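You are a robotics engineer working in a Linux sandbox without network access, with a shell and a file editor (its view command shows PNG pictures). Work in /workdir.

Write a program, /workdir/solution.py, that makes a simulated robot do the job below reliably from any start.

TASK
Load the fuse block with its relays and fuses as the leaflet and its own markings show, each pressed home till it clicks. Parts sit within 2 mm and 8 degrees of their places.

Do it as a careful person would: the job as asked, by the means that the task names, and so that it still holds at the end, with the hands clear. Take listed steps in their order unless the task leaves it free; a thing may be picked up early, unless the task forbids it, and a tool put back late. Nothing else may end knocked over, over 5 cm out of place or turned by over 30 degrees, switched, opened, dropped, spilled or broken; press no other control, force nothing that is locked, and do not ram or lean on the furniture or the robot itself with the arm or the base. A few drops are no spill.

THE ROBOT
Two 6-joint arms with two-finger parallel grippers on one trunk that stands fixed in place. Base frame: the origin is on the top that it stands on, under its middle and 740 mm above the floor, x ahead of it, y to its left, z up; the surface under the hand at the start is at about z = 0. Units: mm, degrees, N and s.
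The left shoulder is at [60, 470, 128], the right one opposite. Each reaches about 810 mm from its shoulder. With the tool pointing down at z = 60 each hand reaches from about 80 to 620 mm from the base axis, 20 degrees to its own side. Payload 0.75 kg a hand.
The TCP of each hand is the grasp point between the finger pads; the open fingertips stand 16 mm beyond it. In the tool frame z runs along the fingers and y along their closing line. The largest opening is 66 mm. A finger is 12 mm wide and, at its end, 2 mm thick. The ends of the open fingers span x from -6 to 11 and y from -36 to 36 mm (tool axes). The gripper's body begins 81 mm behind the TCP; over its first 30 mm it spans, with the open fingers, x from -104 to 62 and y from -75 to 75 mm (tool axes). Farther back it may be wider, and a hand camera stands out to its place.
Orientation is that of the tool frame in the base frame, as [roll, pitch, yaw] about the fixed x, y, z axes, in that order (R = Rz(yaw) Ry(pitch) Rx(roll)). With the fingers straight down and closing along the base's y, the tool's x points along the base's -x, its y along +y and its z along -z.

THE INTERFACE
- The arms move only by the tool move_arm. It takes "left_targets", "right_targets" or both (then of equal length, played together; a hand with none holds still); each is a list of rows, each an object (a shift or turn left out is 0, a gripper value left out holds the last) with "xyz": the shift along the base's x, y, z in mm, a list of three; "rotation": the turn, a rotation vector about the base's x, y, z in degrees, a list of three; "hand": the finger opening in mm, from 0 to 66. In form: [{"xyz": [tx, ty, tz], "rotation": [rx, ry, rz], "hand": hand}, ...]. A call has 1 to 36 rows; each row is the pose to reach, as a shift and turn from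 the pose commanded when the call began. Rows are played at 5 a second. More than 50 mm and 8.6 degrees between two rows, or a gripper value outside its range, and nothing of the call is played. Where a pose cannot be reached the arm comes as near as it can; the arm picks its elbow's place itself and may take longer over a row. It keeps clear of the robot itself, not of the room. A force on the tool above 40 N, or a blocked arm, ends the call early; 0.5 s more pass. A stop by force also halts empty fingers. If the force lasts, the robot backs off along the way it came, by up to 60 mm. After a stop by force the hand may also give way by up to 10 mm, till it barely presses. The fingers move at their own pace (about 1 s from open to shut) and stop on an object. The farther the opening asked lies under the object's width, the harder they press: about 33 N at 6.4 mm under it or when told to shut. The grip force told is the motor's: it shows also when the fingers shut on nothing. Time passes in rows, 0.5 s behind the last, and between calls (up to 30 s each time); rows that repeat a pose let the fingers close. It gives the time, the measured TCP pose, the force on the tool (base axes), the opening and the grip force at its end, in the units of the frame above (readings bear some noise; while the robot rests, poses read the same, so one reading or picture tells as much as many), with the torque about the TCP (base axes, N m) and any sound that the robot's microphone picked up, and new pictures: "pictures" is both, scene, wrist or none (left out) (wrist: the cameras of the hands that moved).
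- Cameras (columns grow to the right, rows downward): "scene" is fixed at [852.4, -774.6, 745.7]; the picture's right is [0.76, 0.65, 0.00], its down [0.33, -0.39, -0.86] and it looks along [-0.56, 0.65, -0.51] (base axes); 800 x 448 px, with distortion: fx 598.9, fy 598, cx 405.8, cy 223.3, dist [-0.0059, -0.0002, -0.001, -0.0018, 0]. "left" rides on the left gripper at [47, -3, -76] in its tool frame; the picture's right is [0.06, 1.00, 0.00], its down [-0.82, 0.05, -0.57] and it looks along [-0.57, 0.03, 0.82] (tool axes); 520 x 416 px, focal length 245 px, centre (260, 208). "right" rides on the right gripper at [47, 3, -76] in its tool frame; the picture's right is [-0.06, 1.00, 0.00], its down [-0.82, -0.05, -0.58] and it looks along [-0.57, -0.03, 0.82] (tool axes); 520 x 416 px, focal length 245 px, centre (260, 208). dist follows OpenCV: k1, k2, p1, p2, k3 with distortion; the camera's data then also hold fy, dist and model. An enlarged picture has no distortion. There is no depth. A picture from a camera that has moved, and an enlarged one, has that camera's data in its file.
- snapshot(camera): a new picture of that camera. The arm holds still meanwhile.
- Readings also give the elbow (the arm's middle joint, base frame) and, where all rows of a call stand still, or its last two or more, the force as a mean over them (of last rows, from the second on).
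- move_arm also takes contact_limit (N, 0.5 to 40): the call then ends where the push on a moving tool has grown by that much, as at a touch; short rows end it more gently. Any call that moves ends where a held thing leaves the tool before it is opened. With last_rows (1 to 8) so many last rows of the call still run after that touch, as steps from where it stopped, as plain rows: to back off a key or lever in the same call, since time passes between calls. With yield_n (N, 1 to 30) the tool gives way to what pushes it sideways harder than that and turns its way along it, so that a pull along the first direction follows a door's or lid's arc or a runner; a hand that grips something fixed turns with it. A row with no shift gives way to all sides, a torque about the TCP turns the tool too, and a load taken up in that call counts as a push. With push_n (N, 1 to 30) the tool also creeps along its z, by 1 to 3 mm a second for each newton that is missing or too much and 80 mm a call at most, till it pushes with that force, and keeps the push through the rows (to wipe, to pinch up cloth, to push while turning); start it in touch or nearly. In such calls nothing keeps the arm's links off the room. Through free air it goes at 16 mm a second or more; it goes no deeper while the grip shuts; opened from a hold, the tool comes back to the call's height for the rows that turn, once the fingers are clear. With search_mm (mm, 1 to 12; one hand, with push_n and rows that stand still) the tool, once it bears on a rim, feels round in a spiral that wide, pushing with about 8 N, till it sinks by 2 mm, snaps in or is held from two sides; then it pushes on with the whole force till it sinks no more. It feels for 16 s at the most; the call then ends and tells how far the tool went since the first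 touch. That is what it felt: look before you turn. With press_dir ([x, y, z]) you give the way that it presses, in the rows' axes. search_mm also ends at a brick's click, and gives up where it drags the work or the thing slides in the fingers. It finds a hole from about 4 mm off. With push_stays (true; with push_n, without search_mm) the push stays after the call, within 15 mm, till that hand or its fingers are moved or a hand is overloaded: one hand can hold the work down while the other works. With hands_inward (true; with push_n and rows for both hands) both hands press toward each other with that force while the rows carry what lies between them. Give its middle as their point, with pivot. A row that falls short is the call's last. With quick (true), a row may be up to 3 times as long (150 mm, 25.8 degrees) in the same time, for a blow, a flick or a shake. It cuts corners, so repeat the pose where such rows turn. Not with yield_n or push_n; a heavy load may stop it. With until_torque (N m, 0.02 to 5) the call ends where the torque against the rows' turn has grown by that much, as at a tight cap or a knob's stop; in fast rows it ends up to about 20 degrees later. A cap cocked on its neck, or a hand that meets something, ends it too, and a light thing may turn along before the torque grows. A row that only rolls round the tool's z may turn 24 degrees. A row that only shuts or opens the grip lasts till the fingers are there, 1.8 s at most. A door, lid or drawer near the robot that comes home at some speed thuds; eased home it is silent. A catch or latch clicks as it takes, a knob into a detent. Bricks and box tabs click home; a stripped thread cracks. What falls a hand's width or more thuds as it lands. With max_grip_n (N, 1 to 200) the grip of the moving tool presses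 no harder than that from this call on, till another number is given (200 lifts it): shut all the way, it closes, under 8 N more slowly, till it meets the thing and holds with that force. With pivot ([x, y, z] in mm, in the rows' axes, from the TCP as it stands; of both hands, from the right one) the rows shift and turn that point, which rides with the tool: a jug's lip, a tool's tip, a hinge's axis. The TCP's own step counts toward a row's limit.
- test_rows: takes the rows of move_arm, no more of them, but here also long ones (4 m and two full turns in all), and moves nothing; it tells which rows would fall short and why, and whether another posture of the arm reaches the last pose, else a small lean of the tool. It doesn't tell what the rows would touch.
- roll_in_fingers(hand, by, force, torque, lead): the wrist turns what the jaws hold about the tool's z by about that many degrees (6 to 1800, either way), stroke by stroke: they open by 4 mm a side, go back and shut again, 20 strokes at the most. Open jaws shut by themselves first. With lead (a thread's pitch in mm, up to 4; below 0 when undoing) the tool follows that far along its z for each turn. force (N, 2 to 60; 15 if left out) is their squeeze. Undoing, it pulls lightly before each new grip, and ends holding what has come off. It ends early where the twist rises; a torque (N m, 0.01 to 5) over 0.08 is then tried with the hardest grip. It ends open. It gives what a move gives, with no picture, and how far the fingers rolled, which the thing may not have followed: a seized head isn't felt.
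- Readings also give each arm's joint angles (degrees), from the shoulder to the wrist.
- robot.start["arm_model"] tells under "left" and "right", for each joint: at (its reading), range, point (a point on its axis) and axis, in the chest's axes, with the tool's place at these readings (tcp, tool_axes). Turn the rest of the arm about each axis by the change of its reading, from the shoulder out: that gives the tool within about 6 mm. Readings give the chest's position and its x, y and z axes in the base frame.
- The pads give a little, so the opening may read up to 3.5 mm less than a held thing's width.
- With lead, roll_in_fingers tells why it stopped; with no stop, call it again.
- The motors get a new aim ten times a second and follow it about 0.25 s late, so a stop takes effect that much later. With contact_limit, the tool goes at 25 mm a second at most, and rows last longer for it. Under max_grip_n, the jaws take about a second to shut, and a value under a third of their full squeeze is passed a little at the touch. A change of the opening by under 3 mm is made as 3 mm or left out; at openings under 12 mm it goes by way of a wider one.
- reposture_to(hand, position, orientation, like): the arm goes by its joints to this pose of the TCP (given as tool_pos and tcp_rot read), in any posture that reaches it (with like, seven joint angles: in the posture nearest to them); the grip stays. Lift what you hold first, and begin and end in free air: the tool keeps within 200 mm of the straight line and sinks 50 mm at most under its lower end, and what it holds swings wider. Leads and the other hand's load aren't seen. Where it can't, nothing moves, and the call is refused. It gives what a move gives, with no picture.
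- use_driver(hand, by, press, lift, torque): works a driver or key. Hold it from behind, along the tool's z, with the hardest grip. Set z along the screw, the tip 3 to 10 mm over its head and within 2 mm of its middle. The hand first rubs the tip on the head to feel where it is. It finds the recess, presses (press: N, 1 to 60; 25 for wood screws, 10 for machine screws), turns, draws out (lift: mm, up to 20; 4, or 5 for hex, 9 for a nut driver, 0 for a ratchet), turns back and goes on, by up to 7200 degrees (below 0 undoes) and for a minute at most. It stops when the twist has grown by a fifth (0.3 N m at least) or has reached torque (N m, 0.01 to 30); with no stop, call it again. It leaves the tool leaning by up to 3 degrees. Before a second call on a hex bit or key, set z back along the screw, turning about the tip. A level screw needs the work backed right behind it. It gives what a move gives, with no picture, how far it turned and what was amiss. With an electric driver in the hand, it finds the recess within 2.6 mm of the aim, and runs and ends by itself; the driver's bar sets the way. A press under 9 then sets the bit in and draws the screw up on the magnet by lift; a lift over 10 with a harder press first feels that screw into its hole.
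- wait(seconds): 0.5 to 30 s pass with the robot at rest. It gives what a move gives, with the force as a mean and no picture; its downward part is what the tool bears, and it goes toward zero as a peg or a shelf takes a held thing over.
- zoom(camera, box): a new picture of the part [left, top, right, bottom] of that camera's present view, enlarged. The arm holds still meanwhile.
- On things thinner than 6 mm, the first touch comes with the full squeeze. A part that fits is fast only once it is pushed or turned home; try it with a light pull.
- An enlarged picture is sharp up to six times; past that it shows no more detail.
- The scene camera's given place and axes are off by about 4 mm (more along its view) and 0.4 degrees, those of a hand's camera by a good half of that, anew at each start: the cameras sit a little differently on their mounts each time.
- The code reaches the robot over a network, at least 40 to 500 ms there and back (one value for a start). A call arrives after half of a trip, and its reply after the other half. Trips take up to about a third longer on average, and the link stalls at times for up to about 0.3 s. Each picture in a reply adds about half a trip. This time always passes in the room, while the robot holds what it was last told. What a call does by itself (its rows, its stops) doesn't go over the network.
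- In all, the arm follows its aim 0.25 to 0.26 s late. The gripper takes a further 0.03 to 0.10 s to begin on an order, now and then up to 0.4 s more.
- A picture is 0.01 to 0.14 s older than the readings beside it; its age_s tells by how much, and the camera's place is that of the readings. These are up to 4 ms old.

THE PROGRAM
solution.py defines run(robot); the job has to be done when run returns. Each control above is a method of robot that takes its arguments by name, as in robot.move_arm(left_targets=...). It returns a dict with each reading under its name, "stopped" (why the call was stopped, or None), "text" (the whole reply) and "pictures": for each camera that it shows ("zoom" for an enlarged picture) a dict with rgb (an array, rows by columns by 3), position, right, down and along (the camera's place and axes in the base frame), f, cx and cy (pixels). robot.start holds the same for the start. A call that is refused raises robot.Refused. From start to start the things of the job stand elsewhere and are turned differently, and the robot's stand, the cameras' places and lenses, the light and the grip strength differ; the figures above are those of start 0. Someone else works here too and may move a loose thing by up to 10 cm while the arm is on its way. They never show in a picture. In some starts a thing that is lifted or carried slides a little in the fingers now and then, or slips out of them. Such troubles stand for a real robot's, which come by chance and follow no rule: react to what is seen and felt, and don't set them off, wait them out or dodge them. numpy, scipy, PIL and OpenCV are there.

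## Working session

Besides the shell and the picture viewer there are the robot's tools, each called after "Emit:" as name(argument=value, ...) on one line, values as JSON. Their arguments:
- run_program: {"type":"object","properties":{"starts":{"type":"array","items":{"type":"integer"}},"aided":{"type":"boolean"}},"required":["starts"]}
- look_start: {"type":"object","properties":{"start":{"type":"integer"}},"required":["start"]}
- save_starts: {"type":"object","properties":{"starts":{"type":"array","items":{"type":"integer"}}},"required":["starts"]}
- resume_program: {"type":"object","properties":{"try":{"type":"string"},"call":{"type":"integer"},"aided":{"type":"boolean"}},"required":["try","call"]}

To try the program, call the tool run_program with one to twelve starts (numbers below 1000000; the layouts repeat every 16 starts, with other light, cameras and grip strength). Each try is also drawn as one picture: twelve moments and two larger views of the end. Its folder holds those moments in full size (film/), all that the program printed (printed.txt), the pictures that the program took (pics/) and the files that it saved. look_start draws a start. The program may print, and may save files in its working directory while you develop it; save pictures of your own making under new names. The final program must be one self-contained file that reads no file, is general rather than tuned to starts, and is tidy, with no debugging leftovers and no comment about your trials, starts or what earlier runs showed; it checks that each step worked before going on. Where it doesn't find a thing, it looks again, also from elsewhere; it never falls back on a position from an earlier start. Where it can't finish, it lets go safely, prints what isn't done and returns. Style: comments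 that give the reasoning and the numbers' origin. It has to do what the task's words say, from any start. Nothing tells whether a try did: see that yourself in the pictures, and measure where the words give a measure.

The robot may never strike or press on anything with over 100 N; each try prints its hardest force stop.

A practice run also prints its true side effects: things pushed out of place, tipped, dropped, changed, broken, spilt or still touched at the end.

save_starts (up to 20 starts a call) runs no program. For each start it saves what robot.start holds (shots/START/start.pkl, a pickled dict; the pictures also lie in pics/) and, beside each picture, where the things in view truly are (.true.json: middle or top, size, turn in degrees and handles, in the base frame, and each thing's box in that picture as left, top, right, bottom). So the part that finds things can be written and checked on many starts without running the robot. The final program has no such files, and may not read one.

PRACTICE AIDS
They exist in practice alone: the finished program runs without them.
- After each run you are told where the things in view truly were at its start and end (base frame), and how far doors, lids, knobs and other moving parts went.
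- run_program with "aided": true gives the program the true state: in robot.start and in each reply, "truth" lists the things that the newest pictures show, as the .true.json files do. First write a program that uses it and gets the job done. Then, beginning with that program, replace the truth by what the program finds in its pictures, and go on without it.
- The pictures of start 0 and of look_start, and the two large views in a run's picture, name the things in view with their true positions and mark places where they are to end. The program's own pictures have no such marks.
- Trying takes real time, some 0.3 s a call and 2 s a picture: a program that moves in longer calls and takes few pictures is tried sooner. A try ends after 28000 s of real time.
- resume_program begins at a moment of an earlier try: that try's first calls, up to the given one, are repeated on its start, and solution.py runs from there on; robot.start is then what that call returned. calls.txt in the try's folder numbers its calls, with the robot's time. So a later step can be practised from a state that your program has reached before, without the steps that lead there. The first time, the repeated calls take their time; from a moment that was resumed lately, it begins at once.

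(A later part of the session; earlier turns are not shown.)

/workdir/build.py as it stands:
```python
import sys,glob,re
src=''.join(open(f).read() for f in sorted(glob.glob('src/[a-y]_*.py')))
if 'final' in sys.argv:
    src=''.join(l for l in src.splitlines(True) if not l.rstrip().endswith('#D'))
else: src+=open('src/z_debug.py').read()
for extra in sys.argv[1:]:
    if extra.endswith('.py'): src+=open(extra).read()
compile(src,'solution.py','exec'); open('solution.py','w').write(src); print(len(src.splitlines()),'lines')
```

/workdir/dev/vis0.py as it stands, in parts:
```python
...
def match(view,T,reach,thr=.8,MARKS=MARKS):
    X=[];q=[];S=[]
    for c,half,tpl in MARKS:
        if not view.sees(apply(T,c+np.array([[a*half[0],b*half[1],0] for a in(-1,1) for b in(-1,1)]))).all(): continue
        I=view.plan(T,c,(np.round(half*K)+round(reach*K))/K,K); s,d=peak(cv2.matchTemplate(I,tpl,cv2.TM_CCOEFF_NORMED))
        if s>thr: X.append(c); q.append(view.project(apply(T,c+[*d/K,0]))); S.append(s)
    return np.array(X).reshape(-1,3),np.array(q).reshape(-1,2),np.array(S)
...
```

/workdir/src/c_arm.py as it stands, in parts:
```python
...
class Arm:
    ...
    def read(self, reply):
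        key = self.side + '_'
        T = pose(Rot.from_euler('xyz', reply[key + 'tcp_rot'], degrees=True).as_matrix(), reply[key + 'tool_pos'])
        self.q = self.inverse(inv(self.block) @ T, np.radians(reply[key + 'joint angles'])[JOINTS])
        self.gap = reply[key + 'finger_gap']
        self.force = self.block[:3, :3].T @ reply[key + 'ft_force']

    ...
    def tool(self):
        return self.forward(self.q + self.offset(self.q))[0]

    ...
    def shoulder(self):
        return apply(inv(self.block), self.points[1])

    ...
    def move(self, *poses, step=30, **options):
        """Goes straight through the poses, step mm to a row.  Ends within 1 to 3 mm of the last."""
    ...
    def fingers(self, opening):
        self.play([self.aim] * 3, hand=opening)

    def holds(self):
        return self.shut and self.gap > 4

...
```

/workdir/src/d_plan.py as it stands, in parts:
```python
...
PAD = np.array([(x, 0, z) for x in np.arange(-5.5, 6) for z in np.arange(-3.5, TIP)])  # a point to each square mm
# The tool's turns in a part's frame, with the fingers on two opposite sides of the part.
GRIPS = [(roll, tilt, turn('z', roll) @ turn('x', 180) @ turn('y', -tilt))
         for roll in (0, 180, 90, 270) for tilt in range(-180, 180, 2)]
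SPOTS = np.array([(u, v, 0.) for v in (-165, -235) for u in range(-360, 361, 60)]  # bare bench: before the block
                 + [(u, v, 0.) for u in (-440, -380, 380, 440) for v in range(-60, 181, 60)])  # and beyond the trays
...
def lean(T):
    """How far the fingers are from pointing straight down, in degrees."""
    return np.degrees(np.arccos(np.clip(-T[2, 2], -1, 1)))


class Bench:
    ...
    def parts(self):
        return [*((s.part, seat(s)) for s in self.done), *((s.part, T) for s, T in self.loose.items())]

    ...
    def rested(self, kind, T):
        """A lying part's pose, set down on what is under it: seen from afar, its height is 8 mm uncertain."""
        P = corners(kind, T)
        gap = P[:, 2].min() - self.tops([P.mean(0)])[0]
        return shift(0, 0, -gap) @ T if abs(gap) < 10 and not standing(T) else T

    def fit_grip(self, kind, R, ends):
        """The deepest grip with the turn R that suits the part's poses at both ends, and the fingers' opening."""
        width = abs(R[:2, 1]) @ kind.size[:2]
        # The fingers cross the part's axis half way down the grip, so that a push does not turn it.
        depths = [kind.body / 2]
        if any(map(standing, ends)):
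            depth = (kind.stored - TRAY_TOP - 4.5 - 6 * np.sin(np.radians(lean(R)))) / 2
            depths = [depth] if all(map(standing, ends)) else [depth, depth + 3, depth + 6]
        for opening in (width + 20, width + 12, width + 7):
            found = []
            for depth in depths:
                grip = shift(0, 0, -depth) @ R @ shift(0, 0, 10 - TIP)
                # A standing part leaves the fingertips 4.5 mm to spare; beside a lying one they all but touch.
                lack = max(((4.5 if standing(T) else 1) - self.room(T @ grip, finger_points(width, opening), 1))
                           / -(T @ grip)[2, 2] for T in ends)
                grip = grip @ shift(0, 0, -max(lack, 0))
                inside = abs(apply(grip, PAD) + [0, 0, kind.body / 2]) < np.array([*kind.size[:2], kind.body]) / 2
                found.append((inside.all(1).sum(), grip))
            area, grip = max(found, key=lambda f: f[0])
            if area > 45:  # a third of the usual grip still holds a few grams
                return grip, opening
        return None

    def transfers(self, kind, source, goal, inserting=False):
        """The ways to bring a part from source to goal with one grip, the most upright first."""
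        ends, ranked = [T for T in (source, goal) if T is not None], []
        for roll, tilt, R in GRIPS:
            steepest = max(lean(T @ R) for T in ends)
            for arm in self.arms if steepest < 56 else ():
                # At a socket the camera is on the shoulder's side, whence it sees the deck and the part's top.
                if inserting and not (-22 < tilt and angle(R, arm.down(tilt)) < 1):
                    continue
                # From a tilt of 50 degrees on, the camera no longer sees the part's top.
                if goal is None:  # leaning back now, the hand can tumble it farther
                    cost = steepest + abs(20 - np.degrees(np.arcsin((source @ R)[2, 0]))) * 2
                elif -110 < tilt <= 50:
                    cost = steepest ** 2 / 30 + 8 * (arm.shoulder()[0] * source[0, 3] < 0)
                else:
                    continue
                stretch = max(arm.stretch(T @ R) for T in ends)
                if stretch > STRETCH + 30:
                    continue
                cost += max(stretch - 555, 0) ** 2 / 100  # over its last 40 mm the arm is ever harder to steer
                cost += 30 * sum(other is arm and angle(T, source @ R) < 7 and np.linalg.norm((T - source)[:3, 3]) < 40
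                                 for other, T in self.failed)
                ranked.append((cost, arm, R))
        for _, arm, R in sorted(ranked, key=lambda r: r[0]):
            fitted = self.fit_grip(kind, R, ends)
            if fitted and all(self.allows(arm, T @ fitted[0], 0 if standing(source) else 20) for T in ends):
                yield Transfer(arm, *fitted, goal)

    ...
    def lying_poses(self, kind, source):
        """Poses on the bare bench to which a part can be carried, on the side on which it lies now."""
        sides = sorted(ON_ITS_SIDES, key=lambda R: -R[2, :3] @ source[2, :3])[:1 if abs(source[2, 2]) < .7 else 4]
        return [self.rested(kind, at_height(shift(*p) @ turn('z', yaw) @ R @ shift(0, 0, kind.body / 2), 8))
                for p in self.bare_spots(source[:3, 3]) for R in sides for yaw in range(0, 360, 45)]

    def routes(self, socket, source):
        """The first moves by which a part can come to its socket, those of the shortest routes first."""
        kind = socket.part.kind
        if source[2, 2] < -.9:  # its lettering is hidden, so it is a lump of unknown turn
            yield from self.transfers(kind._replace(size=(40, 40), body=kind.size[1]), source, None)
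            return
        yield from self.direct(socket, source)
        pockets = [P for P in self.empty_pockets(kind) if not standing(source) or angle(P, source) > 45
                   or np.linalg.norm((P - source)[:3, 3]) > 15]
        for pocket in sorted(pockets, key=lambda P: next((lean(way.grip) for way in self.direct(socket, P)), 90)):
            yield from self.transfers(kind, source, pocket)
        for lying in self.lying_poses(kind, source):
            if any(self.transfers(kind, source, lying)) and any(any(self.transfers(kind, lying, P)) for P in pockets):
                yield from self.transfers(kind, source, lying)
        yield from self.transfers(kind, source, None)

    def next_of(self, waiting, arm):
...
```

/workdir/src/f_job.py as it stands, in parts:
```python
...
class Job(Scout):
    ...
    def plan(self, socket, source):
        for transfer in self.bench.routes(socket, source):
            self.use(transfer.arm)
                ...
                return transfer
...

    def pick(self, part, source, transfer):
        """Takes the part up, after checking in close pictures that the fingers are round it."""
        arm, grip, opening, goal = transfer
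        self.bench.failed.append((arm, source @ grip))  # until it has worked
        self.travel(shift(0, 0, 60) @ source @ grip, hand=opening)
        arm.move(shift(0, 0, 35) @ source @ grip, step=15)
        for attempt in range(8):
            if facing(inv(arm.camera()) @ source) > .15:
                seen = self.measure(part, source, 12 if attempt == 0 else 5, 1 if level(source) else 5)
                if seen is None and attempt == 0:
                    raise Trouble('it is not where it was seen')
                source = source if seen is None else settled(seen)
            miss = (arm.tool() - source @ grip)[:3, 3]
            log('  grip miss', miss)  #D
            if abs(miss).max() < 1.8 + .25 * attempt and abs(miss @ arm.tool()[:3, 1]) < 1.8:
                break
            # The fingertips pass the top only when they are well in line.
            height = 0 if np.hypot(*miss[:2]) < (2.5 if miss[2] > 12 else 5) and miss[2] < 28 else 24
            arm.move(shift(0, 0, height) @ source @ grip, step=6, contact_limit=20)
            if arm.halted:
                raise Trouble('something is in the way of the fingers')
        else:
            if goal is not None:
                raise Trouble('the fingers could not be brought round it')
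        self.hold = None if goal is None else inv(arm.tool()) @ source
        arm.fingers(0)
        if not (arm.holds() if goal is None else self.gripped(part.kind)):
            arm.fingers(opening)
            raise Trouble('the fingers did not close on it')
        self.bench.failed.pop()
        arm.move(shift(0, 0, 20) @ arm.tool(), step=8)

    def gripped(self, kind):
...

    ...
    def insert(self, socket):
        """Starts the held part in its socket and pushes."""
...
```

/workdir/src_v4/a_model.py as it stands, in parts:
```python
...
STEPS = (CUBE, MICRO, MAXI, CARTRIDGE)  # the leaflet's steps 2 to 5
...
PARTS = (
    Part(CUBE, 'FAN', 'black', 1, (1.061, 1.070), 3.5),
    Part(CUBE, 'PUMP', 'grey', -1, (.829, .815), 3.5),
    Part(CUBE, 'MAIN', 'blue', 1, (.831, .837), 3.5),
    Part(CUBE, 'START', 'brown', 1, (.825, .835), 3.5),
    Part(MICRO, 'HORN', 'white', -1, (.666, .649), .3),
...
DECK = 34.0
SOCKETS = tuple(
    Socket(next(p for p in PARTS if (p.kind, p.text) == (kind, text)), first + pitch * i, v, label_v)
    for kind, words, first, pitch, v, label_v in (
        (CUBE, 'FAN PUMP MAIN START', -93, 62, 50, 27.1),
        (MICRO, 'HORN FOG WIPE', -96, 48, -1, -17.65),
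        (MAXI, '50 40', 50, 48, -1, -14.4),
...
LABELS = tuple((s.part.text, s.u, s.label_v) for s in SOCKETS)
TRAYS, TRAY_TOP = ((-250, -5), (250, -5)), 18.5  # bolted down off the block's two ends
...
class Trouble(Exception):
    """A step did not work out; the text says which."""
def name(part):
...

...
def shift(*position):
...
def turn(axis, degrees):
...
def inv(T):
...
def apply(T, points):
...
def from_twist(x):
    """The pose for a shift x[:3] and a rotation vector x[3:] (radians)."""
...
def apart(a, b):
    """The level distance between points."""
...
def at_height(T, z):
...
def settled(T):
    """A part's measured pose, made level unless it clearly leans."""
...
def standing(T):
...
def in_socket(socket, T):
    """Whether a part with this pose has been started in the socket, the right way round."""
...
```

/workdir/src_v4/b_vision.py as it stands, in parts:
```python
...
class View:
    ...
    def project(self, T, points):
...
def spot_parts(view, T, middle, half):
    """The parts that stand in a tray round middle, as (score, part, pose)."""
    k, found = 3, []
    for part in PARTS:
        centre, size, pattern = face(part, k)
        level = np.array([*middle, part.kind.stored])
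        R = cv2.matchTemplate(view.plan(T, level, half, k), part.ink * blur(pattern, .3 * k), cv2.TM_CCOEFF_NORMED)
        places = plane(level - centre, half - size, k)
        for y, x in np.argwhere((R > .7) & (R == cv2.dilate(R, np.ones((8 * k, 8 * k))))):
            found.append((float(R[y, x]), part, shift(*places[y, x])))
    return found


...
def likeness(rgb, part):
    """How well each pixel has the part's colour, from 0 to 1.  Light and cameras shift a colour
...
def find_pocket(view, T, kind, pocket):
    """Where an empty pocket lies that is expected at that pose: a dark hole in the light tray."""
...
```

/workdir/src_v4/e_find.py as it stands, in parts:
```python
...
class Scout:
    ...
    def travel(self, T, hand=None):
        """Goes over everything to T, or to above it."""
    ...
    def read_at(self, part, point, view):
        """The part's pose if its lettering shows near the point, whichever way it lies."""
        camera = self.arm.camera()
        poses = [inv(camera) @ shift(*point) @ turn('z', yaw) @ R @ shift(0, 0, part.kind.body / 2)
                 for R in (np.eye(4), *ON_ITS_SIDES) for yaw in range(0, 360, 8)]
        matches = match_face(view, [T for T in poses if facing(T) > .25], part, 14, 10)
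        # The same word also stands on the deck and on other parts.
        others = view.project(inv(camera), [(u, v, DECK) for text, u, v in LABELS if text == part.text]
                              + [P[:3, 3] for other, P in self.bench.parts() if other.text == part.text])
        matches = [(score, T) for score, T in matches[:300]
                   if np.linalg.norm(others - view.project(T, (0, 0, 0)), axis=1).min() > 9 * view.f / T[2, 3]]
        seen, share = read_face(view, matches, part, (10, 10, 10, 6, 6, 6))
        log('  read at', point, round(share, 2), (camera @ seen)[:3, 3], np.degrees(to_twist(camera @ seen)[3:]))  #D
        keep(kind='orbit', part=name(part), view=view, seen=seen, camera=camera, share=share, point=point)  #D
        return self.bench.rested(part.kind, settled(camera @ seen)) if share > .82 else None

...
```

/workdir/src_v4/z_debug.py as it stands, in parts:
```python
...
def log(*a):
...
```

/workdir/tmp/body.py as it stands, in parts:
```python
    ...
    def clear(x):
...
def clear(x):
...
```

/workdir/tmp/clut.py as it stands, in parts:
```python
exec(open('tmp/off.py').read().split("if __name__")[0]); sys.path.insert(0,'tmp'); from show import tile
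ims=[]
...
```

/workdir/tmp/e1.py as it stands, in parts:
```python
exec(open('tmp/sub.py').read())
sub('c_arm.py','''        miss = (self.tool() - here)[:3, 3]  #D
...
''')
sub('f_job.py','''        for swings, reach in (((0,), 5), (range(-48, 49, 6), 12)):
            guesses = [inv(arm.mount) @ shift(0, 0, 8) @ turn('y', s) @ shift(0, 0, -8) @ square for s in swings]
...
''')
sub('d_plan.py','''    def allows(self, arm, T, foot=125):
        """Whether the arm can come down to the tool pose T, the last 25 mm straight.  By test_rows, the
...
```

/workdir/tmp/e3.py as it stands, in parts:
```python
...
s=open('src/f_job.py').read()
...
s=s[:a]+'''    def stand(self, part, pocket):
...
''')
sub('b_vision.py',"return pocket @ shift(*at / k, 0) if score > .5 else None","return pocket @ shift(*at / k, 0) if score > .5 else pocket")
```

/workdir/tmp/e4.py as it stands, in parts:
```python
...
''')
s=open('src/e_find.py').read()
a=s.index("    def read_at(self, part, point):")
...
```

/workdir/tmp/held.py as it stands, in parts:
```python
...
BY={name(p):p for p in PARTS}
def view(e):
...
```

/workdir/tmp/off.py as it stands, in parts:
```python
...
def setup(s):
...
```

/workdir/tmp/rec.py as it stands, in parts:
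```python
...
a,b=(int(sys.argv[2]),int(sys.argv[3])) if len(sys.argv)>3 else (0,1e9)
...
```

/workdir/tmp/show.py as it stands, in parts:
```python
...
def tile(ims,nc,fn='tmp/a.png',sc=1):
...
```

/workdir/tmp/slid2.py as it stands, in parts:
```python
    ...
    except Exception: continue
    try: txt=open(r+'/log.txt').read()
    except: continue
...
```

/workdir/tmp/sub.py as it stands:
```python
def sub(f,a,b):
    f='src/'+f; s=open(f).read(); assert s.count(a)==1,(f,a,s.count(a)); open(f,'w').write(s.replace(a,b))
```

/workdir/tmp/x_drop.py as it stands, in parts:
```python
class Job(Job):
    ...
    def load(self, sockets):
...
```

View /workdir/tmp/a.png

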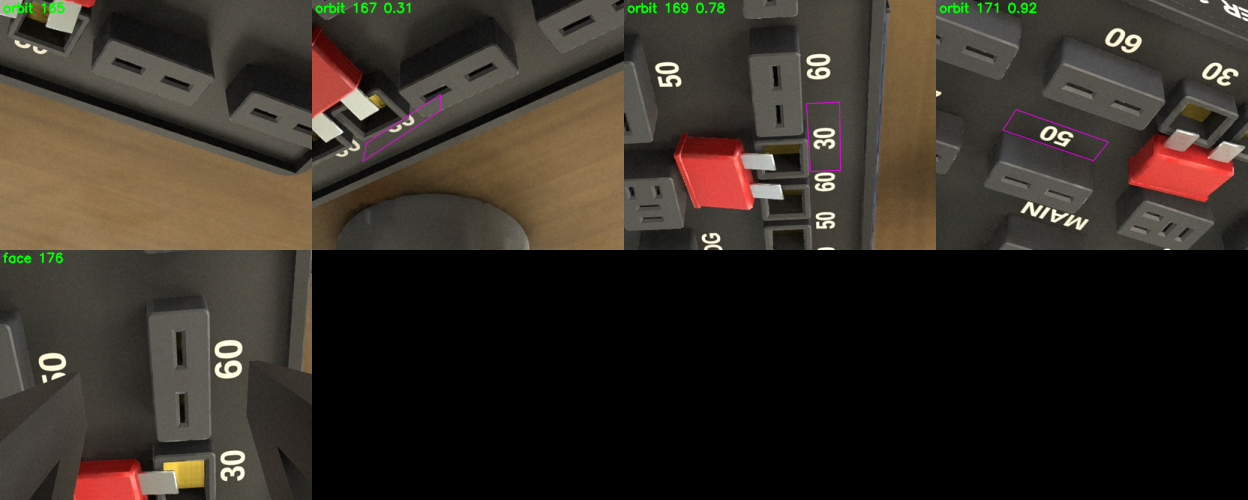

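```bash
cd /workdir && cat > tmp/col.py <<'E'
import sys,glob; sys.path.insert(0,'tmp')
exec(open('tmp/held.py').read().split("if __name__")[0])
def top_colour(view,T,part):
    return np.median(view.plan(T,(0,0,0),np.array(part.kind.size[:2])/2-1,2,view.rgb),(0,1))
own={};conf={}
for d in sorted(glob.glob('runs/02[1-5]*')+glob.glob('runs/016*')):
    try: L=pickle.load(open(d+'/log.pkl','rb'))
    except Exception: continue
    for e in L:
        if e['kind'] in('face','orbit') and e['share']>.85:
            p=BY[e['part']]; c=top_colour(view(e),e['seen'],p)
            l=float(likeness(c,p)); own.setdefault((p.colour,e['kind']),[]).append((l,d[5:],e['call']))
            for q in PARTS:
                if q.colour!=p.colour and q.ink==p.ink and q.text.isdigit()==p.text.isdigit() and e['kind']=='face': conf.setdefault((p.colour,q.colour),[]).append(float(likeness(c,q))-l)
for k,v in sorted(own.items()):
    v.sort(); a=np.array([x[0] for x in v]); print(k,len(v),np.percentile(a,[0,1,10,50]).round(3),v[0][1:])
print({k:round(max(v),2) for k,v in conf.items() if max(v)>-.05})
E
python tmp/col.py
```

```text
('black', 'face') 196 [0.28 0.45 0.71 0.89] ('024_start40', 642)
('black', 'orbit') 2 [0.83 0.83 0.84 0.89] ('021_start22', 490)
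('blue', 'face') 358 [0.08 0.15 0.62 0.85] ('022_start0', 534)
('blue', 'orbit') 16 [0.01 0.01 0.02 0.02] ('025_start5', 356)
('brown', 'face') 119 [0.38 0.63 0.79 0.92] ('016_start23', 144)
('brown', 'orbit') 1 [0.97 0.97 0.97 0.97] ('024_start40', 204)
('green', 'face') 242 [0.09 0.27 0.51 0.77] ('025_start2', 871)
('green', 'orbit') 23 [0.04 0.04 0.04 0.26] ('025_start5', 962)
('grey', 'face') 95 [0.51 0.6  0.71 0.85] ('024_start33', 115)
('grey', 'orbit') 1 [0.72 0.72 0.72 0.72] ('024_start37', 123)
('orange', 'face') 112 [0.23 0.36 0.57 0.84] ('022_start2', 434)
('orange', 'orbit') 11 [0.4  0.4  0.43 0.62] ('022_start2', 400)
('pink', 'face') 207 [0.17 0.28 0.56 0.86] ('022_start2', 880)
('pink', 'orbit') 17 [0.1  0.11 0.13 0.16] ('025_start5', 913)
('red', 'face') 321 [0.   0.01 0.01 0.69] ('025_start0', 911)
('red', 'orbit') 24 [0.01 0.01 0.06 0.12] ('022_start0', 1016)
('white', 'face') 98 [0.34 0.5  0.63 0.84] ('024_start33', 254)
('yellow', 'face') 205 [0.03 0.06 0.49 0.75] ('025_start0', 228)
('yellow', 'orbit') 7 [0.09 0.12 0.39 0.66] ('025_start0', 221)
{('grey', 'white'): 0.19, ('white', 'grey'): 0.38, ('red', 'blue'): -0.0, ('red', 'green'): -0.0, ('yellow', 'orange'): 0.2, ('yellow', 'pink'): -0.02}
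```

```bash
cd /workdir && cat > tmp/e2.py <<'E'
exec(open('tmp/sub.py').read())
sub('b_vision.py','''    """The parts that stand in a tray round middle, as (score, part, pose)."""''','''    """The parts that stand in a tray round middle, as (score, part, pose).  The colour
    counts as well, since a 50 matches the pattern of a 60 nearly as well as its own."""''')
sub('b_vision.py','''            found.append((float(R[y, x]), part, shift(*places[y, x])))
''','''            colour = np.median(view.plan(T, places[y, x], np.array(part.kind.size[:2]) / 2 - 1, k, view.rgb), (0, 1))
            found.append((R[y, x] + .1 * likeness(colour, part), part, shift(*places[y, x])))
''')
sub('e_find.py','''        # The same word also stands on the deck and on other parts.
        others = view.project(inv(camera), [(u, v, DECK) for text, u, v in LABELS if text == part.text]
                              + [P[:3, 3] for other, P in self.bench.parts() if other.text == part.text])
        matches = [(score, T) for score, T in matches[:300]
                   if np.linalg.norm(others - view.project(T, (0, 0, 0)), axis=1).min() > 9 * view.f / T[2, 3]]
''','''        # The same word, or one much like it, also stands on the deck and on other parts.
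        others = view.project(inv(camera), [(u, v, DECK) for _, u, v in LABELS]
                              + [apply(P, (0, other.lift, 0)) for other, P in self.bench.parts()])
        matches = [(score, T) for score, T in matches[:300]
                   if apart(others, view.project(T, (0, part.lift, 0))).min() > 6 * view.f / T[2, 3]]
''')
sub('d_plan.py','''# The tool's turns in a part's frame, with the fingers on two opposite sides of the part.
GRIPS = [(roll, tilt, turn('z', roll) @ turn('x', 180) @ turn('y', -tilt))
         for roll in (0, 180, 90, 270) for tilt in range(-180, 180, 2)]
''','''# The tool's turns in a part's frame, each with its tilt off the part's axis: with the fingers on two
# opposite sides of the part, or on its two ends, for one that lies along a wall.
GRIPS = ([(tilt, turn('z', roll) @ turn('x', 180) @ turn('y', -tilt))
          for roll in (0, 180, 90, 270) for tilt in range(-180, 180, 2)]
         + [(90, turn('z', roll) @ turn('x', end)) for roll in range(0, 360, 10) for end in (90, -90)])
''')
sub('d_plan.py','''        width = abs(R[:2, 1]) @ kind.size[:2]
        # The fingers cross the part's axis half way down the grip, so that a push does not turn it.
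        depths = [kind.body / 2]
''','''        width = abs(R[:3, 1]) @ kind.size
        # The fingers cross the part's axis half way down the grip, so that a push does not turn it.
        depths = [(width if abs(R[2, 1]) > .5 else kind.body) / 2]
''')
sub('d_plan.py','for roll, tilt, R in GRIPS:','for tilt, R in GRIPS:')
sub('d_plan.py','''                # From a tilt of 50 degrees on, the camera no longer sees the part's top.
                if goal is None:  # leaning back now, the hand can tumble it farther
                    cost = steepest + abs(20 - np.degrees(np.arcsin((source @ R)[2, 0]))) * 2
                elif -110 < tilt <= 50:
                    cost = steepest ** 2 / 30 + 8 * (arm.shoulder()[0] * source[0, 3] < 0)
                else:
                    continue
''','''                blind = not -110 < tilt <= 50  # the camera does not see the part's top
                if goal is None:  # leaning back now, the hand can tumble it farther
                    cost = steepest + abs(20 - np.degrees(np.arcsin((source @ R)[2, 0]))) * 2
                elif blind and standing(goal):
                    continue
                else:
                    cost = steepest ** 2 / 30 + 8 * (arm.shoulder()[0] * source[0, 3] < 0) + 40 * blind
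''')
sub('d_plan.py','''                yield from self.transfers(kind, source, lying)
        yield from self.transfers(kind, source, None)
''','''                yield from self.transfers(kind, source, lying)
''')
sub('f_job.py','''            if abs(miss).max() < 1.8 + .25 * attempt and abs(miss @ arm.tool()[:3, 1]) < 1.8:
                break
            # The fingertips pass the top only when they are well in line.
            height = 0 if np.hypot(*miss[:2]) < (2.5 if miss[2] > 12 else 5) and miss[2] < 28 else 24
''','''            if abs(miss).max() < 1.8 + leeway * attempt and abs(miss @ arm.tool()[:3, 1]) < 1.8:
                break
            # The fingertips pass the top only when they are well in line.
            height = bottom if np.hypot(*miss[:2]) < (2.5 if miss[2] > 12 else 5) and miss[2] < 28 else 24
''')
sub('f_job.py','''        self.bench.failed.append((arm, source @ grip))  # until it has worked
''','''        self.bench.failed.append((arm, source @ grip))  # until it has worked
        # A lying part may be only 9 mm high, so there the fingertips go on down till they touch.
        bottom, leeway = (0, .25) if standing(source) else (-3, 1.3)
''')
sub('f_job.py','''        if not (arm.holds() if goal is None else self.gripped(part.kind)):''','''        if not (self.gripped(part.kind) if goal is not None and standing(goal) else arm.holds()):''')
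E
python tmp/e2.py && python build.py && cat > tmp/t.py <<'E'
exec(open('tmp/off.py').read().split("if __name__")[0])
BY={name(s.part):s for s in SOCKETS}
def case(s,n,p,r):
    job=setup(s); b=job.bench; so=BY[n]
    for x in SOCKETS:
        if x!=so and STEPS.index(x.part.kind)<=STEPS.index(so.part.kind): b.loose.pop(x); b.done.add(x)
    b.loose.pop(so); T=b.rested(so.part.kind,settled(from_twist(np.r_[p,np.radians(r)]))); out=[];t0=time.time()
    for _ in range(4):
        tr=next(b.routes(so,T),None)
        if tr is None: out.append('NONE'); break
        out.append(f'{tr.arm.side[0]} lean {lean(T@tr.grip):.0f}->{lean(tr.goal@tr.grip):.0f} open {tr.opening:.0f} axis {np.argmax(abs(tr.grip[:3,1]))} to {tr.goal[:3,3].round()}'); T=tr.goal
        if in_socket(so,T): break
    print(s,n,out,round(time.time()-t0,1),flush=True)
case(5,'pink cartridge fuse 30',[186.9,19.6,7.1],[-8.2,-123.5,122.4])
case(5,'green cartridge fuse 40',[147.5,42,14.4],[-88,14.3,-13.8])
case(5,'blue maxi fuse 60',[182.9,32.6,5.4],[77,72.2,63.4])
case(5,'blue maxi fuse 60',[343.6,177.1,4.7],[70.1,-67.2,-69.6])
case(2,'orange maxi fuse 40',[255.8,148.6,4.6],[65,74.8,75])
case(0,'yellow maxi fuse 20',[150.2,80.4,5.9],[-64.5,-76.2,75.2])
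E
python tmp/t.py
```

```text
1528 lines
5 pink cartridge fuse 30 ['r lean 20->20 open 34 axis 2 to [ 106. -165.    6.]', 'r lean 42->48 open 34 axis 0 to [223. -85.  37.]', 'r lean 0->0 open 32 axis 1 to [ 16. -49.  61.]'] 12.1
5 green cartridge fuse 40 ['r lean 0->0 open 39 axis 2 to [ 106. -165.    6.]', 'r lean 42->48 open 34 axis 0 to [223. -85.  37.]', 'r lean 0->0 open 32 axis 1 to [-80. -49.  61.]'] 11.6
5 blue maxi fuse 60 ['r lean 4->4 open 49 axis 0 to [387.  53.   5.]', 'r lean 48->42 open 49 axis 0 to [223.  75.  36.]', 'r lean 0->0 open 29 axis 1 to [ 50. -49.  69.]'] 6.0
5 blue maxi fuse 60 ['r lean 0->0 open 49 axis 0 to [387. 173.   5.]', 'r lean 48->42 open 49 axis 0 to [223.  75.  36.]', 'r lean 0->0 open 29 axis 1 to [ 50. -49.  69.]'] 5.2
2 orange maxi fuse 40 ['NONE'] 17.7
0 yellow maxi fuse 20 ['NONE'] 98.8
```

```bash
cd /workdir && cat > tmp/e3.py <<'E'
exec(open('tmp/sub.py').read())
sub('d_plan.py','''        for lying in self.lying_poses(kind, source):
''','''        for lying in self.lying_poses(kind, source) if any(self.transfers(kind, source, None)) else ():
''')
E
python tmp/e3.py; cat > tmp/x_drop.py <<'E'


class Job(Job):
    N = 3
    def pick(self, part, source, transfer):
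        super().pick(part, source, transfer)
        if part in self.todrop and transfer.goal is not None:
            self.todrop.remove(part); rng = self.rng; arm = self.arm
            back = arm.tool(); f = rng.uniform(0, 1)
            T = at_height(shift(*f * (transfer.goal - source)[:3, 3]) @ back, 126)
            self.travel(T); self.hold = None
            if rng.random() < .3:
                log('DROPPED (only lost sight)', name(part)); raise Trouble('its top no longer shows')
            arm.move(T); arm.fingers(50); arm.fingers(0)
            r = self.robot.move_arm(**{arm.side + '_targets': [{}]}, pictures='both')
            for t in r['truth'] if isinstance(r['truth'], list) else r['truth'].get('things', []):
                if t['name'].startswith(part.colour) and part.kind.name.split()[0] in t['name']:
                    log('DROPPED', name(part), T[:2, 3], apply(inv(arm.block), t.get('centre', t.get('top'))), {k: v for k, v in t.items() if k not in ('centre', 'name', 'box', 'size')})
            raise Trouble('it slipped out of the fingers')

    def load(self, sockets):
        if not hasattr(self, 'rng'):
            self.rng = np.random.default_rng(int(abs(self.robot.start['left_tool_pos'][0]) * 10))
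            self.chosen = [SOCKETS[i] for i in self.rng.permutation(16)[:self.N]]
            self.todrop = [s.part for s in self.chosen]
        super().load(sockets)
        if len(sockets) == 17:
            for s in SOCKETS:
                if s in self.chosen or s not in self.bench.done:
                    log('OUTCOME', name(s.part), s in self.bench.done); print('OUTCOME', name(s.part), s in self.bench.done)


_run = run
def run(robot):
    global print
    import builtins
    print = lambda *a: builtins.print(*a) if str(a[0]).startswith('OUTCOME') else None
    _run(robot)
E
python build.py tmp/x_drop.py; python tmp/rec.py runs/025_start2 546 586 -v | cut -c1-150 | tail -22
```

```text
1566 lines
552 part 0.92 [350.52 192.64 1.85] [31.45 106.71 107.75]
552 grip miss [4.67 6.03 37.2 ]
554 part 0.96 [350.33 192.73 2.01] [31.33 106.66 107.55]
554 grip miss [0.25 0.55 23.68]
556 part 0.92 [349.86 192.2 2.65] [31.32 106.82 107.59]
556 grip miss [-0.29 -0.32 -0.91]
564 pocket 0.0 [0. 0.]
566 held 0.96 [1.7 0.04 -0.11] [-0.92 0.84 -0.44]
566 hover [0.58 0.21 28.86] [-1.45 -0.85 178.87]
568 held 0.96 [-0.01 -0.06 -0.01] [-0.23 0.05 -0.31]
568 hover [-0.7 -0.47 18.55] [0.27 -0.48 179.58]
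570 held 0.95 [-0.01 0.28 0.06] [0.1 -0.01 0.09]
570 hover [-0.66 -0.99 3.9 ] [-0.35 -0.74 -179.92]
572 held 0.96 [0. -0.2 -0.04] [-0.08 0. -0.04]
572 hover [-0.36 0.42 3.85] [-0.05 0.55 -179.8 ]
573 ! stopped in row 1 (right hand): it sank and bears again, or is held from two sides [reset] ['the right tool went since the first touch: [-6.4, 4.
574 stood [-4.28 -3.49 -13.26]
575 ! stopped in row 1 (right hand): it sank and bears again, or is held from two sides [reset] ['the right tool went since the first touch: [-3.1, -1
576 stood [-2.78 -5.88 -23.4 ]
580 == red maxi fuse 50 right lean 0.0 goal [50. -1. 69.3 0. 0. 0. ]
586 part 0 [172.76 37.94 149.83] [111.32 101.73 32.75]
586 TROUBLE it is not where it was seen
```

Emit:
run_program(starts=[0,2,5,7], aided=true)

```text
start 0: the program ran to its end; ended at 1503 s after 895 calls; force stops 0; side effects: none; picture: runs/026_start0/film.png
truly, at the start (base frame, mm): black cube relay middle [127.0, -294.0, 22.0], turned 89.0 degrees; grey cube relay middle [77.0, -292.0, 22.0], turned 89.0 degrees; blue cube relay middle [128.0, -240.0, 22.0], turned 89.0 degrees; brown cube relay middle [78.0, -238.0, 22.0], turned 89.0 degrees; white micro relay middle [178.0, -241.0, 22.0], turned 89.0 degrees; green micro relay middle [227.0, -296.0, 22.0], turned 89.0 degrees; black micro relay middle [177.0, -295.0, 22.0], turned 89.0 degrees; red maxi fuse middle [124.0, 207.0, 20.0], turned 89.0 degrees; orange maxi fuse middle [84.0, 208.0, 20.0], turned 89.0 degrees; yellow maxi fuse middle [125.0, 261.0, 20.0], turned 89.0 degrees; blue maxi fuse middle [85.0, 262.0, 20.0], turned 89.0 degrees; pink cartridge fuse middle [204.0, 205.0, 24.0], turned 89.0 degrees; green cartridge fuse middle [164.0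, 206.0, 24.0], turned 89.0 degrees; blue cartridge fuse middle [244.0, 204.0, 24.0], turned 89.0 degrees; red cartridge fuse middle [165.0, 260.0, 24.0], turned 89.0 degrees; yellow cartridge fuse middle [245.0, 258.0, 24.0], turned 89.0 degrees
truly, at the end (base frame, mm): black cube relay middle [102.0, -109.0, 55.0], turned 89.0 degrees; grey cube relay middle [104.0, -47.0, 55.0], turned 89.0 degrees; blue cube relay middle [105.0, 15.0, 55.0], turned 89.0 degrees; brown cube relay middle [107.0, 77.0, 55.0], turned 89.0 degrees; white micro relay middle [153.0, -113.0, 55.0], turned 88.0 degrees; green micro relay middle [154.0, -66.0, 55.0], turned 89.0 degrees; black micro relay middle [156.0, -17.0, 55.0], turned 88.0 degrees; red maxi fuse middle [157.0, 33.0, 53.0], turned 89.0 degrees; orange maxi fuse middle [158.0, 80.0, 53.0], turned 89.0 degrees; yellow maxi fuse middle [206.0, 79.0, 53.0], turned 89.0 degrees; blue maxi fuse middle [205.0, 31.0, 53.0], turned 89.0 degrees; pink cartridge fuse middle [204.0, -2.0, 48.0], turned 88.0 degrees; green cartridge fuse middle [202.0, -98.0, 48.0], turned 89.0 degrees; blue cartridge fuse middle [202.0, -74.0, 48.0], turned 88.0 degrees; red cartridge fuse middle [203.0, -50.0, 48.0], turned 88.0 degrees; yellow cartridge fuse middle [203.0, -26.0, 48.0], turned 89.0 degrees
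OUTCOME yellow maxi fuse 20 True
OUTCOME green cartridge fuse 40 True
OUTCOME red cartridge fuse 50 True

start 2: the program crashed; ended at 1339 s after 695 calls; force stops 0; side effects: none; picture: runs/026_start2/film.png
truly, at the start (base frame, mm): black cube relay middle [202.0, 227.0, 22.0], turned -89.0 degrees; grey cube relay middle [252.0, 228.0, 22.0], turned -89.0 degrees; blue cube relay middle [203.0, 173.0, 22.0], turned -89.0 degrees; brown cube relay middle [253.0, 174.0, 22.0], turned -89.0 degrees; white micro relay middle [153.0, 172.0, 22.0], turned -89.0 degrees; green micro relay middle [102.0, 226.0, 22.0], turned -89.0 degrees; black micro relay middle [152.0, 226.0, 22.0], turned -89.0 degrees; red maxi fuse middle [224.0, -273.0, 20.0], turned -89.0 degrees; orange maxi fuse middle [264.0, -272.0, 20.0], turned -89.0 degrees; yellow maxi fuse middle [225.0, -327.0, 20.0], turned -89.0 degrees; blue maxi fuse middle [265.0, -326.0, 20.0], turned -89.0 degrees; pink cartridge fuse middle [144.0, -274.0, 24.0], turned -89.0 degrees; green cartridge fuse middle [184.0, -273.0, 24.0], turned -89.0 degrees; blue cartridge fuse middle [104.0, -274.0, 24.0], turned -89.0 degrees; red cartridge fuse middle [185.0, -327.0, 24.0], turned -89.0 degrees; yellow cartridge fuse middle [105.0, -328.0, 24.0], turned -89.0 degrees
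truly, at the end (base frame, mm): black cube relay middle [234.0, 44.0, 55.0], turned -89.0 degrees; grey cube relay middle [235.0, -19.0, 55.0], turned -89.0 degrees; blue cube relay middle [235.0, -80.0, 55.0], turned -89.0 degrees; brown cube relay middle [236.0, -142.0, 55.0], turned -89.0 degrees; white micro relay middle [183.0, 46.0, 55.0], turned -89.0 degrees; green micro relay middle [183.0, -2.0, 55.0], turned -89.0 degrees; black micro relay middle [184.0, -50.0, 55.0], turned -89.0 degrees; red maxi fuse middle [185.0, -100.0, 53.0], turned -89.0 degrees; orange maxi fuse middle [226.0, -335.0, 27.0], turned -79.0 degrees; yellow maxi fuse middle [137.0, -149.0, 53.0], turned -89.0 degrees; blue maxi fuse middle [163.0, -217.0, 9.0], turned -89.0 degrees; pink cartridge fuse middle [144.0, -274.0, 24.0], turned -89.0 degrees; green cartridge fuse middle [184.0, -273.0, 24.0], turned -89.0 degrees; blue cartridge fuse middle [104.0, -274.0, 24.0], turned -89.0 degrees; red cartridge fuse middle [185.0, -327.0, 24.0], turned -89.0 degrees; yellow cartridge fuse middle [105.0, -328.0, 24.0], turned -89.0 degrees
Traceback (most recent call last):
  File "solution.py", line 1566, in run
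    _run(robot)
    ~~~~^^^^^^^
  File "solution.py", line 1495, in run
    job.run()
    ~~~~~~~^^
  File "solution.py", line 1487, in run
    self.load([s for s in SOCKETS if s.part.kind == kind])
    ~~~~~~~~~^^^^^^^^^^^^^^^^^^^^^^^^^^^^^^^^^^^^^^^^^^^^^
  File "solution.py", line 1554, in load
    super().load(sockets)
    ~~~~~~~~~~~~^^^^^^^^^
  File "solution.py", line 1465, in load
    patience[socket] -= 1 if self.attempt(socket, self.advance, bench.loose.pop(socket)) else 2
                             ~~~~~~~~~~~~^^^^^^^^^^^^^^^^^^^^^^^^^^^^^^^^^^^^^^^^^^^^^^^
  File "solution.py", line 1451, in attempt
    step(socket, *arguments)
    ~~~~^^^^^^^^^^^^^^^^^^^^
  File "solution.py", line 1433, in advance
    transfer = self.plan(socket, source)
  File "solution.py", line 1214, in plan
    for transfer in self.bench.routes(socket, source):
                    ~~~~~~~~~~~~~~~~~^^^^^^^^^^^^^^^^
  File "solution.py", line 960, in routes
    yield from self.transfers(kind._replace(size=(40, 40), body=kind.size[1]), source, None)
  File "solution.py", line 929, in transfers
    fitted = self.fit_grip(kind, R, ends)
  File "solution.py", line 884, in fit_grip
    width = abs(R[:3, 1]) @ kind.size
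            ~~~~~~~~~~~~~~^~~~~~~~~~~
ValueError: matmul: Input operand 1 has a mismatch in its core dimension 0, with gufunc signature (n?,k),(k,m?)->(n?,m?) (size 2 is different from 3)

start 5: the program ran to its end; ended at 2686 s after 1433 calls; force stops 0; side effects: none; picture: runs/026_start5/film.png
truly, at the start (base frame, mm): black cube relay middle [379.0, 118.0, 22.0], turned -97.0 degrees; grey cube relay middle [428.0, 112.0, 22.0], turned -97.0 degrees; blue cube relay middle [372.0, 64.0, 22.0], turned -97.0 degrees; brown cube relay middle [422.0, 58.0, 22.0], turned -97.0 degrees; white micro relay middle [323.0, 70.0, 22.0], turned -97.0 degrees; green micro relay middle [279.0, 129.0, 22.0], turned -97.0 degrees; black micro relay middle [329.0, 124.0, 22.0], turned -97.0 degrees; red maxi fuse middle [336.0, -380.0, 20.0], turned -97.0 degrees; orange maxi fuse middle [375.0, -385.0, 20.0], turned -97.0 degrees; yellow maxi fuse middle [329.0, -434.0, 20.0], turned -97.0 degrees; blue maxi fuse middle [369.0, -439.0, 20.0], turned -97.0 degrees; pink cartridge fuse middle [256.0, -371.0, 24.0], turned -97.0 degrees; green cartridge fuse middle [296.0, -376.0, 24.0], turned -97.0 degrees; blue cartridge fuse middle [216.0, -367.0, 24.0], turned -97.0 degrees; red cartridge fuse middle [290.0, -429.0, 24.0], turned -97.0 degrees; yellow cartridge fuse middle [210.0, -420.0, 24.0], turned -97.0 degrees
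truly, at the end (base frame, mm): black cube relay middle [386.0, -68.0, 55.0], turned -97.0 degrees; grey cube relay middle [379.0, -130.0, 55.0], turned -97.0 degrees; blue cube relay middle [371.0, -192.0, 55.0], turned -97.0 degrees; brown cube relay middle [365.0, -253.0, 55.0], turned -97.0 degrees; white micro relay middle [336.0, -59.0, 55.0], turned -97.0 degrees; green micro relay middle [330.0, -107.0, 55.0], turned -97.0 degrees; black micro relay middle [324.0, -155.0, 55.0], turned -97.0 degrees; red maxi fuse middle [319.0, -204.0, 53.0], turned -97.0 degrees; orange maxi fuse middle [313.0, -252.0, 53.0], turned -97.0 degrees; yellow maxi fuse middle [266.0, -246.0, 53.0], turned -97.0 degrees; blue maxi fuse middle [271.0, -199.0, 53.0], turned -97.0 degrees; pink cartridge fuse middle [293.0, -217.0, 40.0], turned -156.0 degrees; green cartridge fuse middle [458.0, -352.0, 7.0], turned 127.0 degrees; blue cartridge fuse middle [283.0, -94.0, 48.0], turned -97.0 degrees; red cartridge fuse middle [281.0, -117.0, 48.0], turned -97.0 degrees; yellow cartridge fuse middle [278.0, -141.0, 48.0], turned -97.0 degrees
OUTCOME blue cube relay MAIN True
OUTCOME pink cartridge fuse 30 False
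OUTCOME green cartridge fuse 40 False

start 7: the program crashed; ended at 631 s after 374 calls; force stops 0; side effects: none; picture: runs/026_start7/film.png
truly, at the start (base frame, mm): black cube relay middle [365.0, 158.0, 22.0], turned -92.0 degrees; grey cube relay middle [415.0, 156.0, 22.0], turned -92.0 degrees; blue cube relay middle [363.0, 104.0, 22.0], turned -92.0 degrees; brown cube relay middle [413.0, 102.0, 22.0], turned -92.0 degrees; white micro relay middle [313.0, 105.0, 22.0], turned -92.0 degrees; green micro relay middle [265.0, 160.0, 22.0], turned -92.0 degrees; black micro relay middle [315.0, 159.0, 22.0], turned -92.0 degrees; red maxi fuse middle [366.0, -343.0, 20.0], turned -92.0 degrees; orange maxi fuse middle [406.0, -344.0, 20.0], turned -92.0 degrees; yellow maxi fuse middle [364.0, -397.0, 20.0], turned -92.0 degrees; blue maxi fuse middle [404.0, -398.0, 20.0], turned -92.0 degrees; pink cartridge fuse middle [286.0, -340.0, 24.0], turned -92.0 degrees; green cartridge fuse middle [326.0, -341.0, 24.0], turned -92.0 degrees; blue cartridge fuse middle [246.0, -339.0, 24.0], turned -92.0 degrees; red cartridge fuse middle [324.0, -395.0, 24.0], turned -92.0 degrees; yellow cartridge fuse middle [244.0, -393.0, 24.0], turned -92.0 degrees
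truly, at the end (base frame, mm): black cube relay middle [388.0, -27.0, 55.0], turned -92.0 degrees; grey cube relay middle [387.0, -89.0, 55.0], turned -92.0 degrees; blue cube relay middle [385.0, -151.0, 55.0], turned -91.0 degrees; brown cube relay middle [383.0, -213.0, 55.0], turned -92.0 degrees; white micro relay middle [338.0, -23.0, 55.0], turned -92.0 degrees; green micro relay middle [336.0, -71.0, 55.0], turned -92.0 degrees; red maxi fuse middle [366.0, -343.0, 20.0], turned -92.0 degrees; orange maxi fuse middle [406.0, -344.0, 20.0], turned -92.0 degrees; yellow maxi fuse middle [364.0, -397.0, 20.0], turned -92.0 degrees; blue maxi fuse middle [404.0, -398.0, 20.0], turned -92.0 degrees; pink cartridge fuse middle [286.0, -340.0, 24.0], turned -92.0 degrees; green cartridge fuse middle [326.0, -341.0, 24.0], turned -92.0 degrees; blue cartridge fuse middle [246.0, -339.0, 24.0], turned -92.0 degrees; red cartridge fuse middle [324.0, -395.0, 24.0], turned -92.0 degrees; yellow cartridge fuse middle [244.0, -393.0, 24.0], turned -92.0 degrees; pink cartridge fuse middle [284.0, -394.0, 24.0], turned -92.0 degrees
Traceback (most recent call last):
  File "solution.py", line 1566, in run
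    _run(robot)
    ~~~~^^^^^^^
  File "solution.py", line 1495, in run
    job.run()
    ~~~~~~~^^
  File "solution.py", line 1487, in run
    self.load([s for s in SOCKETS if s.part.kind == kind])
    ~~~~~~~~~^^^^^^^^^^^^^^^^^^^^^^^^^^^^^^^^^^^^^^^^^^^^^
  File "solution.py", line 1554, in load
    super().load(sockets)
    ~~~~~~~~~~~~^^^^^^^^^
  File "solution.py", line 1465, in load
    patience[socket] -= 1 if self.attempt(socket, self.advance, bench.loose.pop(socket)) else 2
                             ~~~~~~~~~~~~^^^^^^^^^^^^^^^^^^^^^^^^^^^^^^^^^^^^^^^^^^^^^^^
  File "solution.py", line 1451, in attempt
    step(socket, *arguments)
    ~~~~^^^^^^^^^^^^^^^^^^^^
  File "solution.py", line 1433, in advance
    transfer = self.plan(socket, source)
  File "solution.py", line 1214, in plan
    for transfer in self.bench.routes(socket, source):
                    ~~~~~~~~~~~~~~~~~^^^^^^^^^^^^^^^^
  File "solution.py", line 960, in routes
    yield from self.transfers(kind._replace(size=(40, 40), body=kind.size[1]), source, None)
  File "solution.py", line 929, in transfers
    fitted = self.fit_grip(kind, R, ends)
  File "solution.py", line 884, in fit_grip
    width = abs(R[:3, 1]) @ kind.size
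            ~~~~~~~~~~~~~~^~~~~~~~~~~
ValueError: matmul: Input operand 1 has a mismatch in its core dimension 0, with gufunc signature (n?,k),(k,m?)->(n?,m?) (size 2 is different from 3)
```

```bash
cd /workdir && cat > tmp/e4.py <<'E'
exec(open('tmp/sub.py').read())
sub('d_plan.py','kind._replace(size=(40, 40), body=kind.size[1])','kind._replace(size=(40, 40, 40), body=kind.size[1])')
E
python tmp/e4.py; cat > tmp/sum.py <<'E'
"""very compact: sum.py RUN"""
import sys,re
L=[]
for l in open(sys.argv[1]+'/log.txt'):
    t=re.sub(r'\s+',' ',l.strip()); m=re.match(r'\d+ read at (\[.*?\]) ([\d.]+)',t)
    t=re.sub(r'(\d\d)\.\d*',r'\1',t); t=re.sub(r'(\d\.\d)\d+',r'\1',t).replace('[ ','[').replace(' fuse','').replace(' relay','')
    if re.match(r'\d+ (==|DROPPED|TROUBLE|result|pocket|stood)',t) or (m and float(m.group(2))>.82): L.append(t[:130])
i=0;last=[]
while i<len(L):
    j=i+1
    while j<len(L) and ' result' in L[j]: j+=1
    if ' == ' in L[i] and j>i+1: print(L[i].split()[0],'ok',*L[i].split()[2:5]) if i and ' result' not in L[i-1] else None; i=j; continue
    key=re.sub(r'[-\d. ]+','',L[i])
    if last[-4:].count(key)<2: print(L[i])
    last.append(key); i+=1
E
for s in 5 2 7; do echo "-- $s"; python tmp/sum.py runs/026_start$s; done
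```

```text
-- 5
113 == blue cube MAIN right lean 18 goal [31 50 73 0. 0. 0. ]
126 DROPPED (only lost sight) blue cube MAIN
126 TROUBLE its top no longer shows
148 read at [403 191 10 ] 0.8 [414 187 14] [0.5 90 2.0]
150 ok brown cube START
190 == blue cube MAIN right lean 44 goal [-222 26 40 0. 0. 1.5]
207 pocket 0.0 [0. 0.]
219 stood [12 18 -8.4 ]
221 stood [20 28 -8.8]
228 == blue cube MAIN left lean 2.0 goal [-222 26 40 0. 0. 0. ]
245 pocket 0.5 [4.4 -6.4]
262 ok blue cube MAIN
572 == pink cartridge 30 right lean 0.0 goal [-104 -49 61 0. 0. 0. ]
588 DROPPED pink cartridge 30 [90 -46] [70 -19 37] {'yaw': -156, 'tilt': 90, 'foot_top_z': [34, 46]}
588 TROUBLE it slipped out of the fingers
628 read at [68 -29 50 ] 0.8 [48 -39 38] [80 -45 -45]
630 == green cartridge 40 right lean 0.0 goal [-80 -49 61 0. 0. 0. ]
648 DROPPED green cartridge 40 [155 -14] [185 160 4.8] {'yaw': 127, 'tilt': 90, 'foot_top_z': [0.0, 14]}
648 TROUBLE it slipped out of the fingers
728 read at [218 140 50 ] 0.9 [185 167 10] [-103 -37 -102]
730 ok blue cartridge 20
864 TROUBLE no arm can take it where it lies
905 read at [66 -28 50 ] 0.8 [49 -36 38] [80 -45 -46]
905 TROUBLE no arm can take it where it lies
1130 TROUBLE it was not found
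1172 read at [66 -24 50 ] 0.8 [49 -36 39] [80 -45 -46 ]
1215 read at [67 -26 50 ] 0.9 [49 -37 38] [80 -46 -46]
1429 TROUBLE it was not found
-- 2
318 == blue maxi 60 right lean 0.0 goal [50 -49 69 0. 0. 0. ]
334 DROPPED blue maxi 60 [88 -28] [171 -14 8.2] {'yaw': -89, 'tilt': 90, 'foot_top_z': [0.0, 18]}
334 TROUBLE it slipped out of the fingers
408 read at [143 24 10 ] 0.9 [162 2.0 7.1] [4.9 -31 47]
410 == blue maxi 60 right lean 15 goal [50 -49 69 0. 0. 0. ]
413 TROUBLE it is not where it was seen
475 read at [142 13 10 ] 0.9 [162 1.7 7.5] [-87 12 14]
477 == orange maxi 40 right lean 0.0 goal [98 -1. 69 0. 0. 0. ]
494 DROPPED orange maxi 40 [162 37] [265 73 32] {'yaw': -165, 'tilt': 90, 'foot_top_z': [18, 47]}
494 TROUBLE it slipped out of the fingers
560 read at [265 64 30 ] 0.8 [272 54 31] [45 80 -45]
562 == orange maxi 40 right lean 2.0 goal [390 120 14 0. 1.5 0. ]
580 ok yellow maxi 20
614 == orange maxi 40 right lean 44 goal [278 42 36 0. 0. 0. ]
633 pocket 0.0 [0. 0.]
641 stood [-3.4 -4.8 -6.6]
643 stood [3.3 6.0 -7.9]
647 == orange maxi 40 right lean 0.0 goal [98 -1. 69 0. 0. 0. ]
654 TROUBLE it is not where it was seen
-- 7
191 == black micro WIPE left lean 26 goal [0. -1. 73 0. 0. 0. ]
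208 DROPPED black micro WIPE [-159 -16] [-278 17 23] {'yaw': 179, 'tilt': 131, 'foot_top_z': [3.0, 45]}
208 TROUBLE it slipped out of the fingers
306 ok green micro FOG
```

```bash
cd /workdir && cat > tmp/pk3.py <<'E'
import sys,glob; sys.path.insert(0,'tmp')
exec(open('tmp/held.py').read().split("if __name__")[0])
ims=[]
for d in sorted(glob.glob('runs/02[4-9]*')+glob.glob('runs/03*')):
    for e in pickle.load(open(d+'/log.pkl','rb')):
        if e['kind']=='pocket':
            v=view(e); k=BY[e['part']].kind; T=inv(e['camera']); LINES.clear()
            P=find_pocket(v,T,k,e['pocket']); im=v.rgb.copy()
            for Q,c in((e['pocket'],(255,0,0)),(P,(0,255,0))):
                q=v.project(T@at_height(Q,TRAY_TOP),[(a*(k.size[0]/2+1),b*(k.size[1]/2+1),0) for a,b in((1,1),(1,-1),(-1,-1),(-1,1))])
                cv2.polylines(im,[q.astype('i4')],True,c,2)
            cv2.putText(im,f"{d[5:]} {e['call']} {LINES[-1][14:]}",(5,25),0,.8,(0,255,255),2); ims.append(im)
ims=ims[-int(sys.argv[1]):]
print(len(ims)); tile(ims,5,'tmp/a.png',.5)
E
python tmp/pk3.py 15
```

```text
Traceback (most recent call last):
  File "/workdir/tmp/pk3.py", line 7, in <module>
    v=view(e); k=BY[e['part']].kind; T=inv(e['camera']); LINES.clear()
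                                                         ^^^^^
NameError: name 'LINES' is not defined
```

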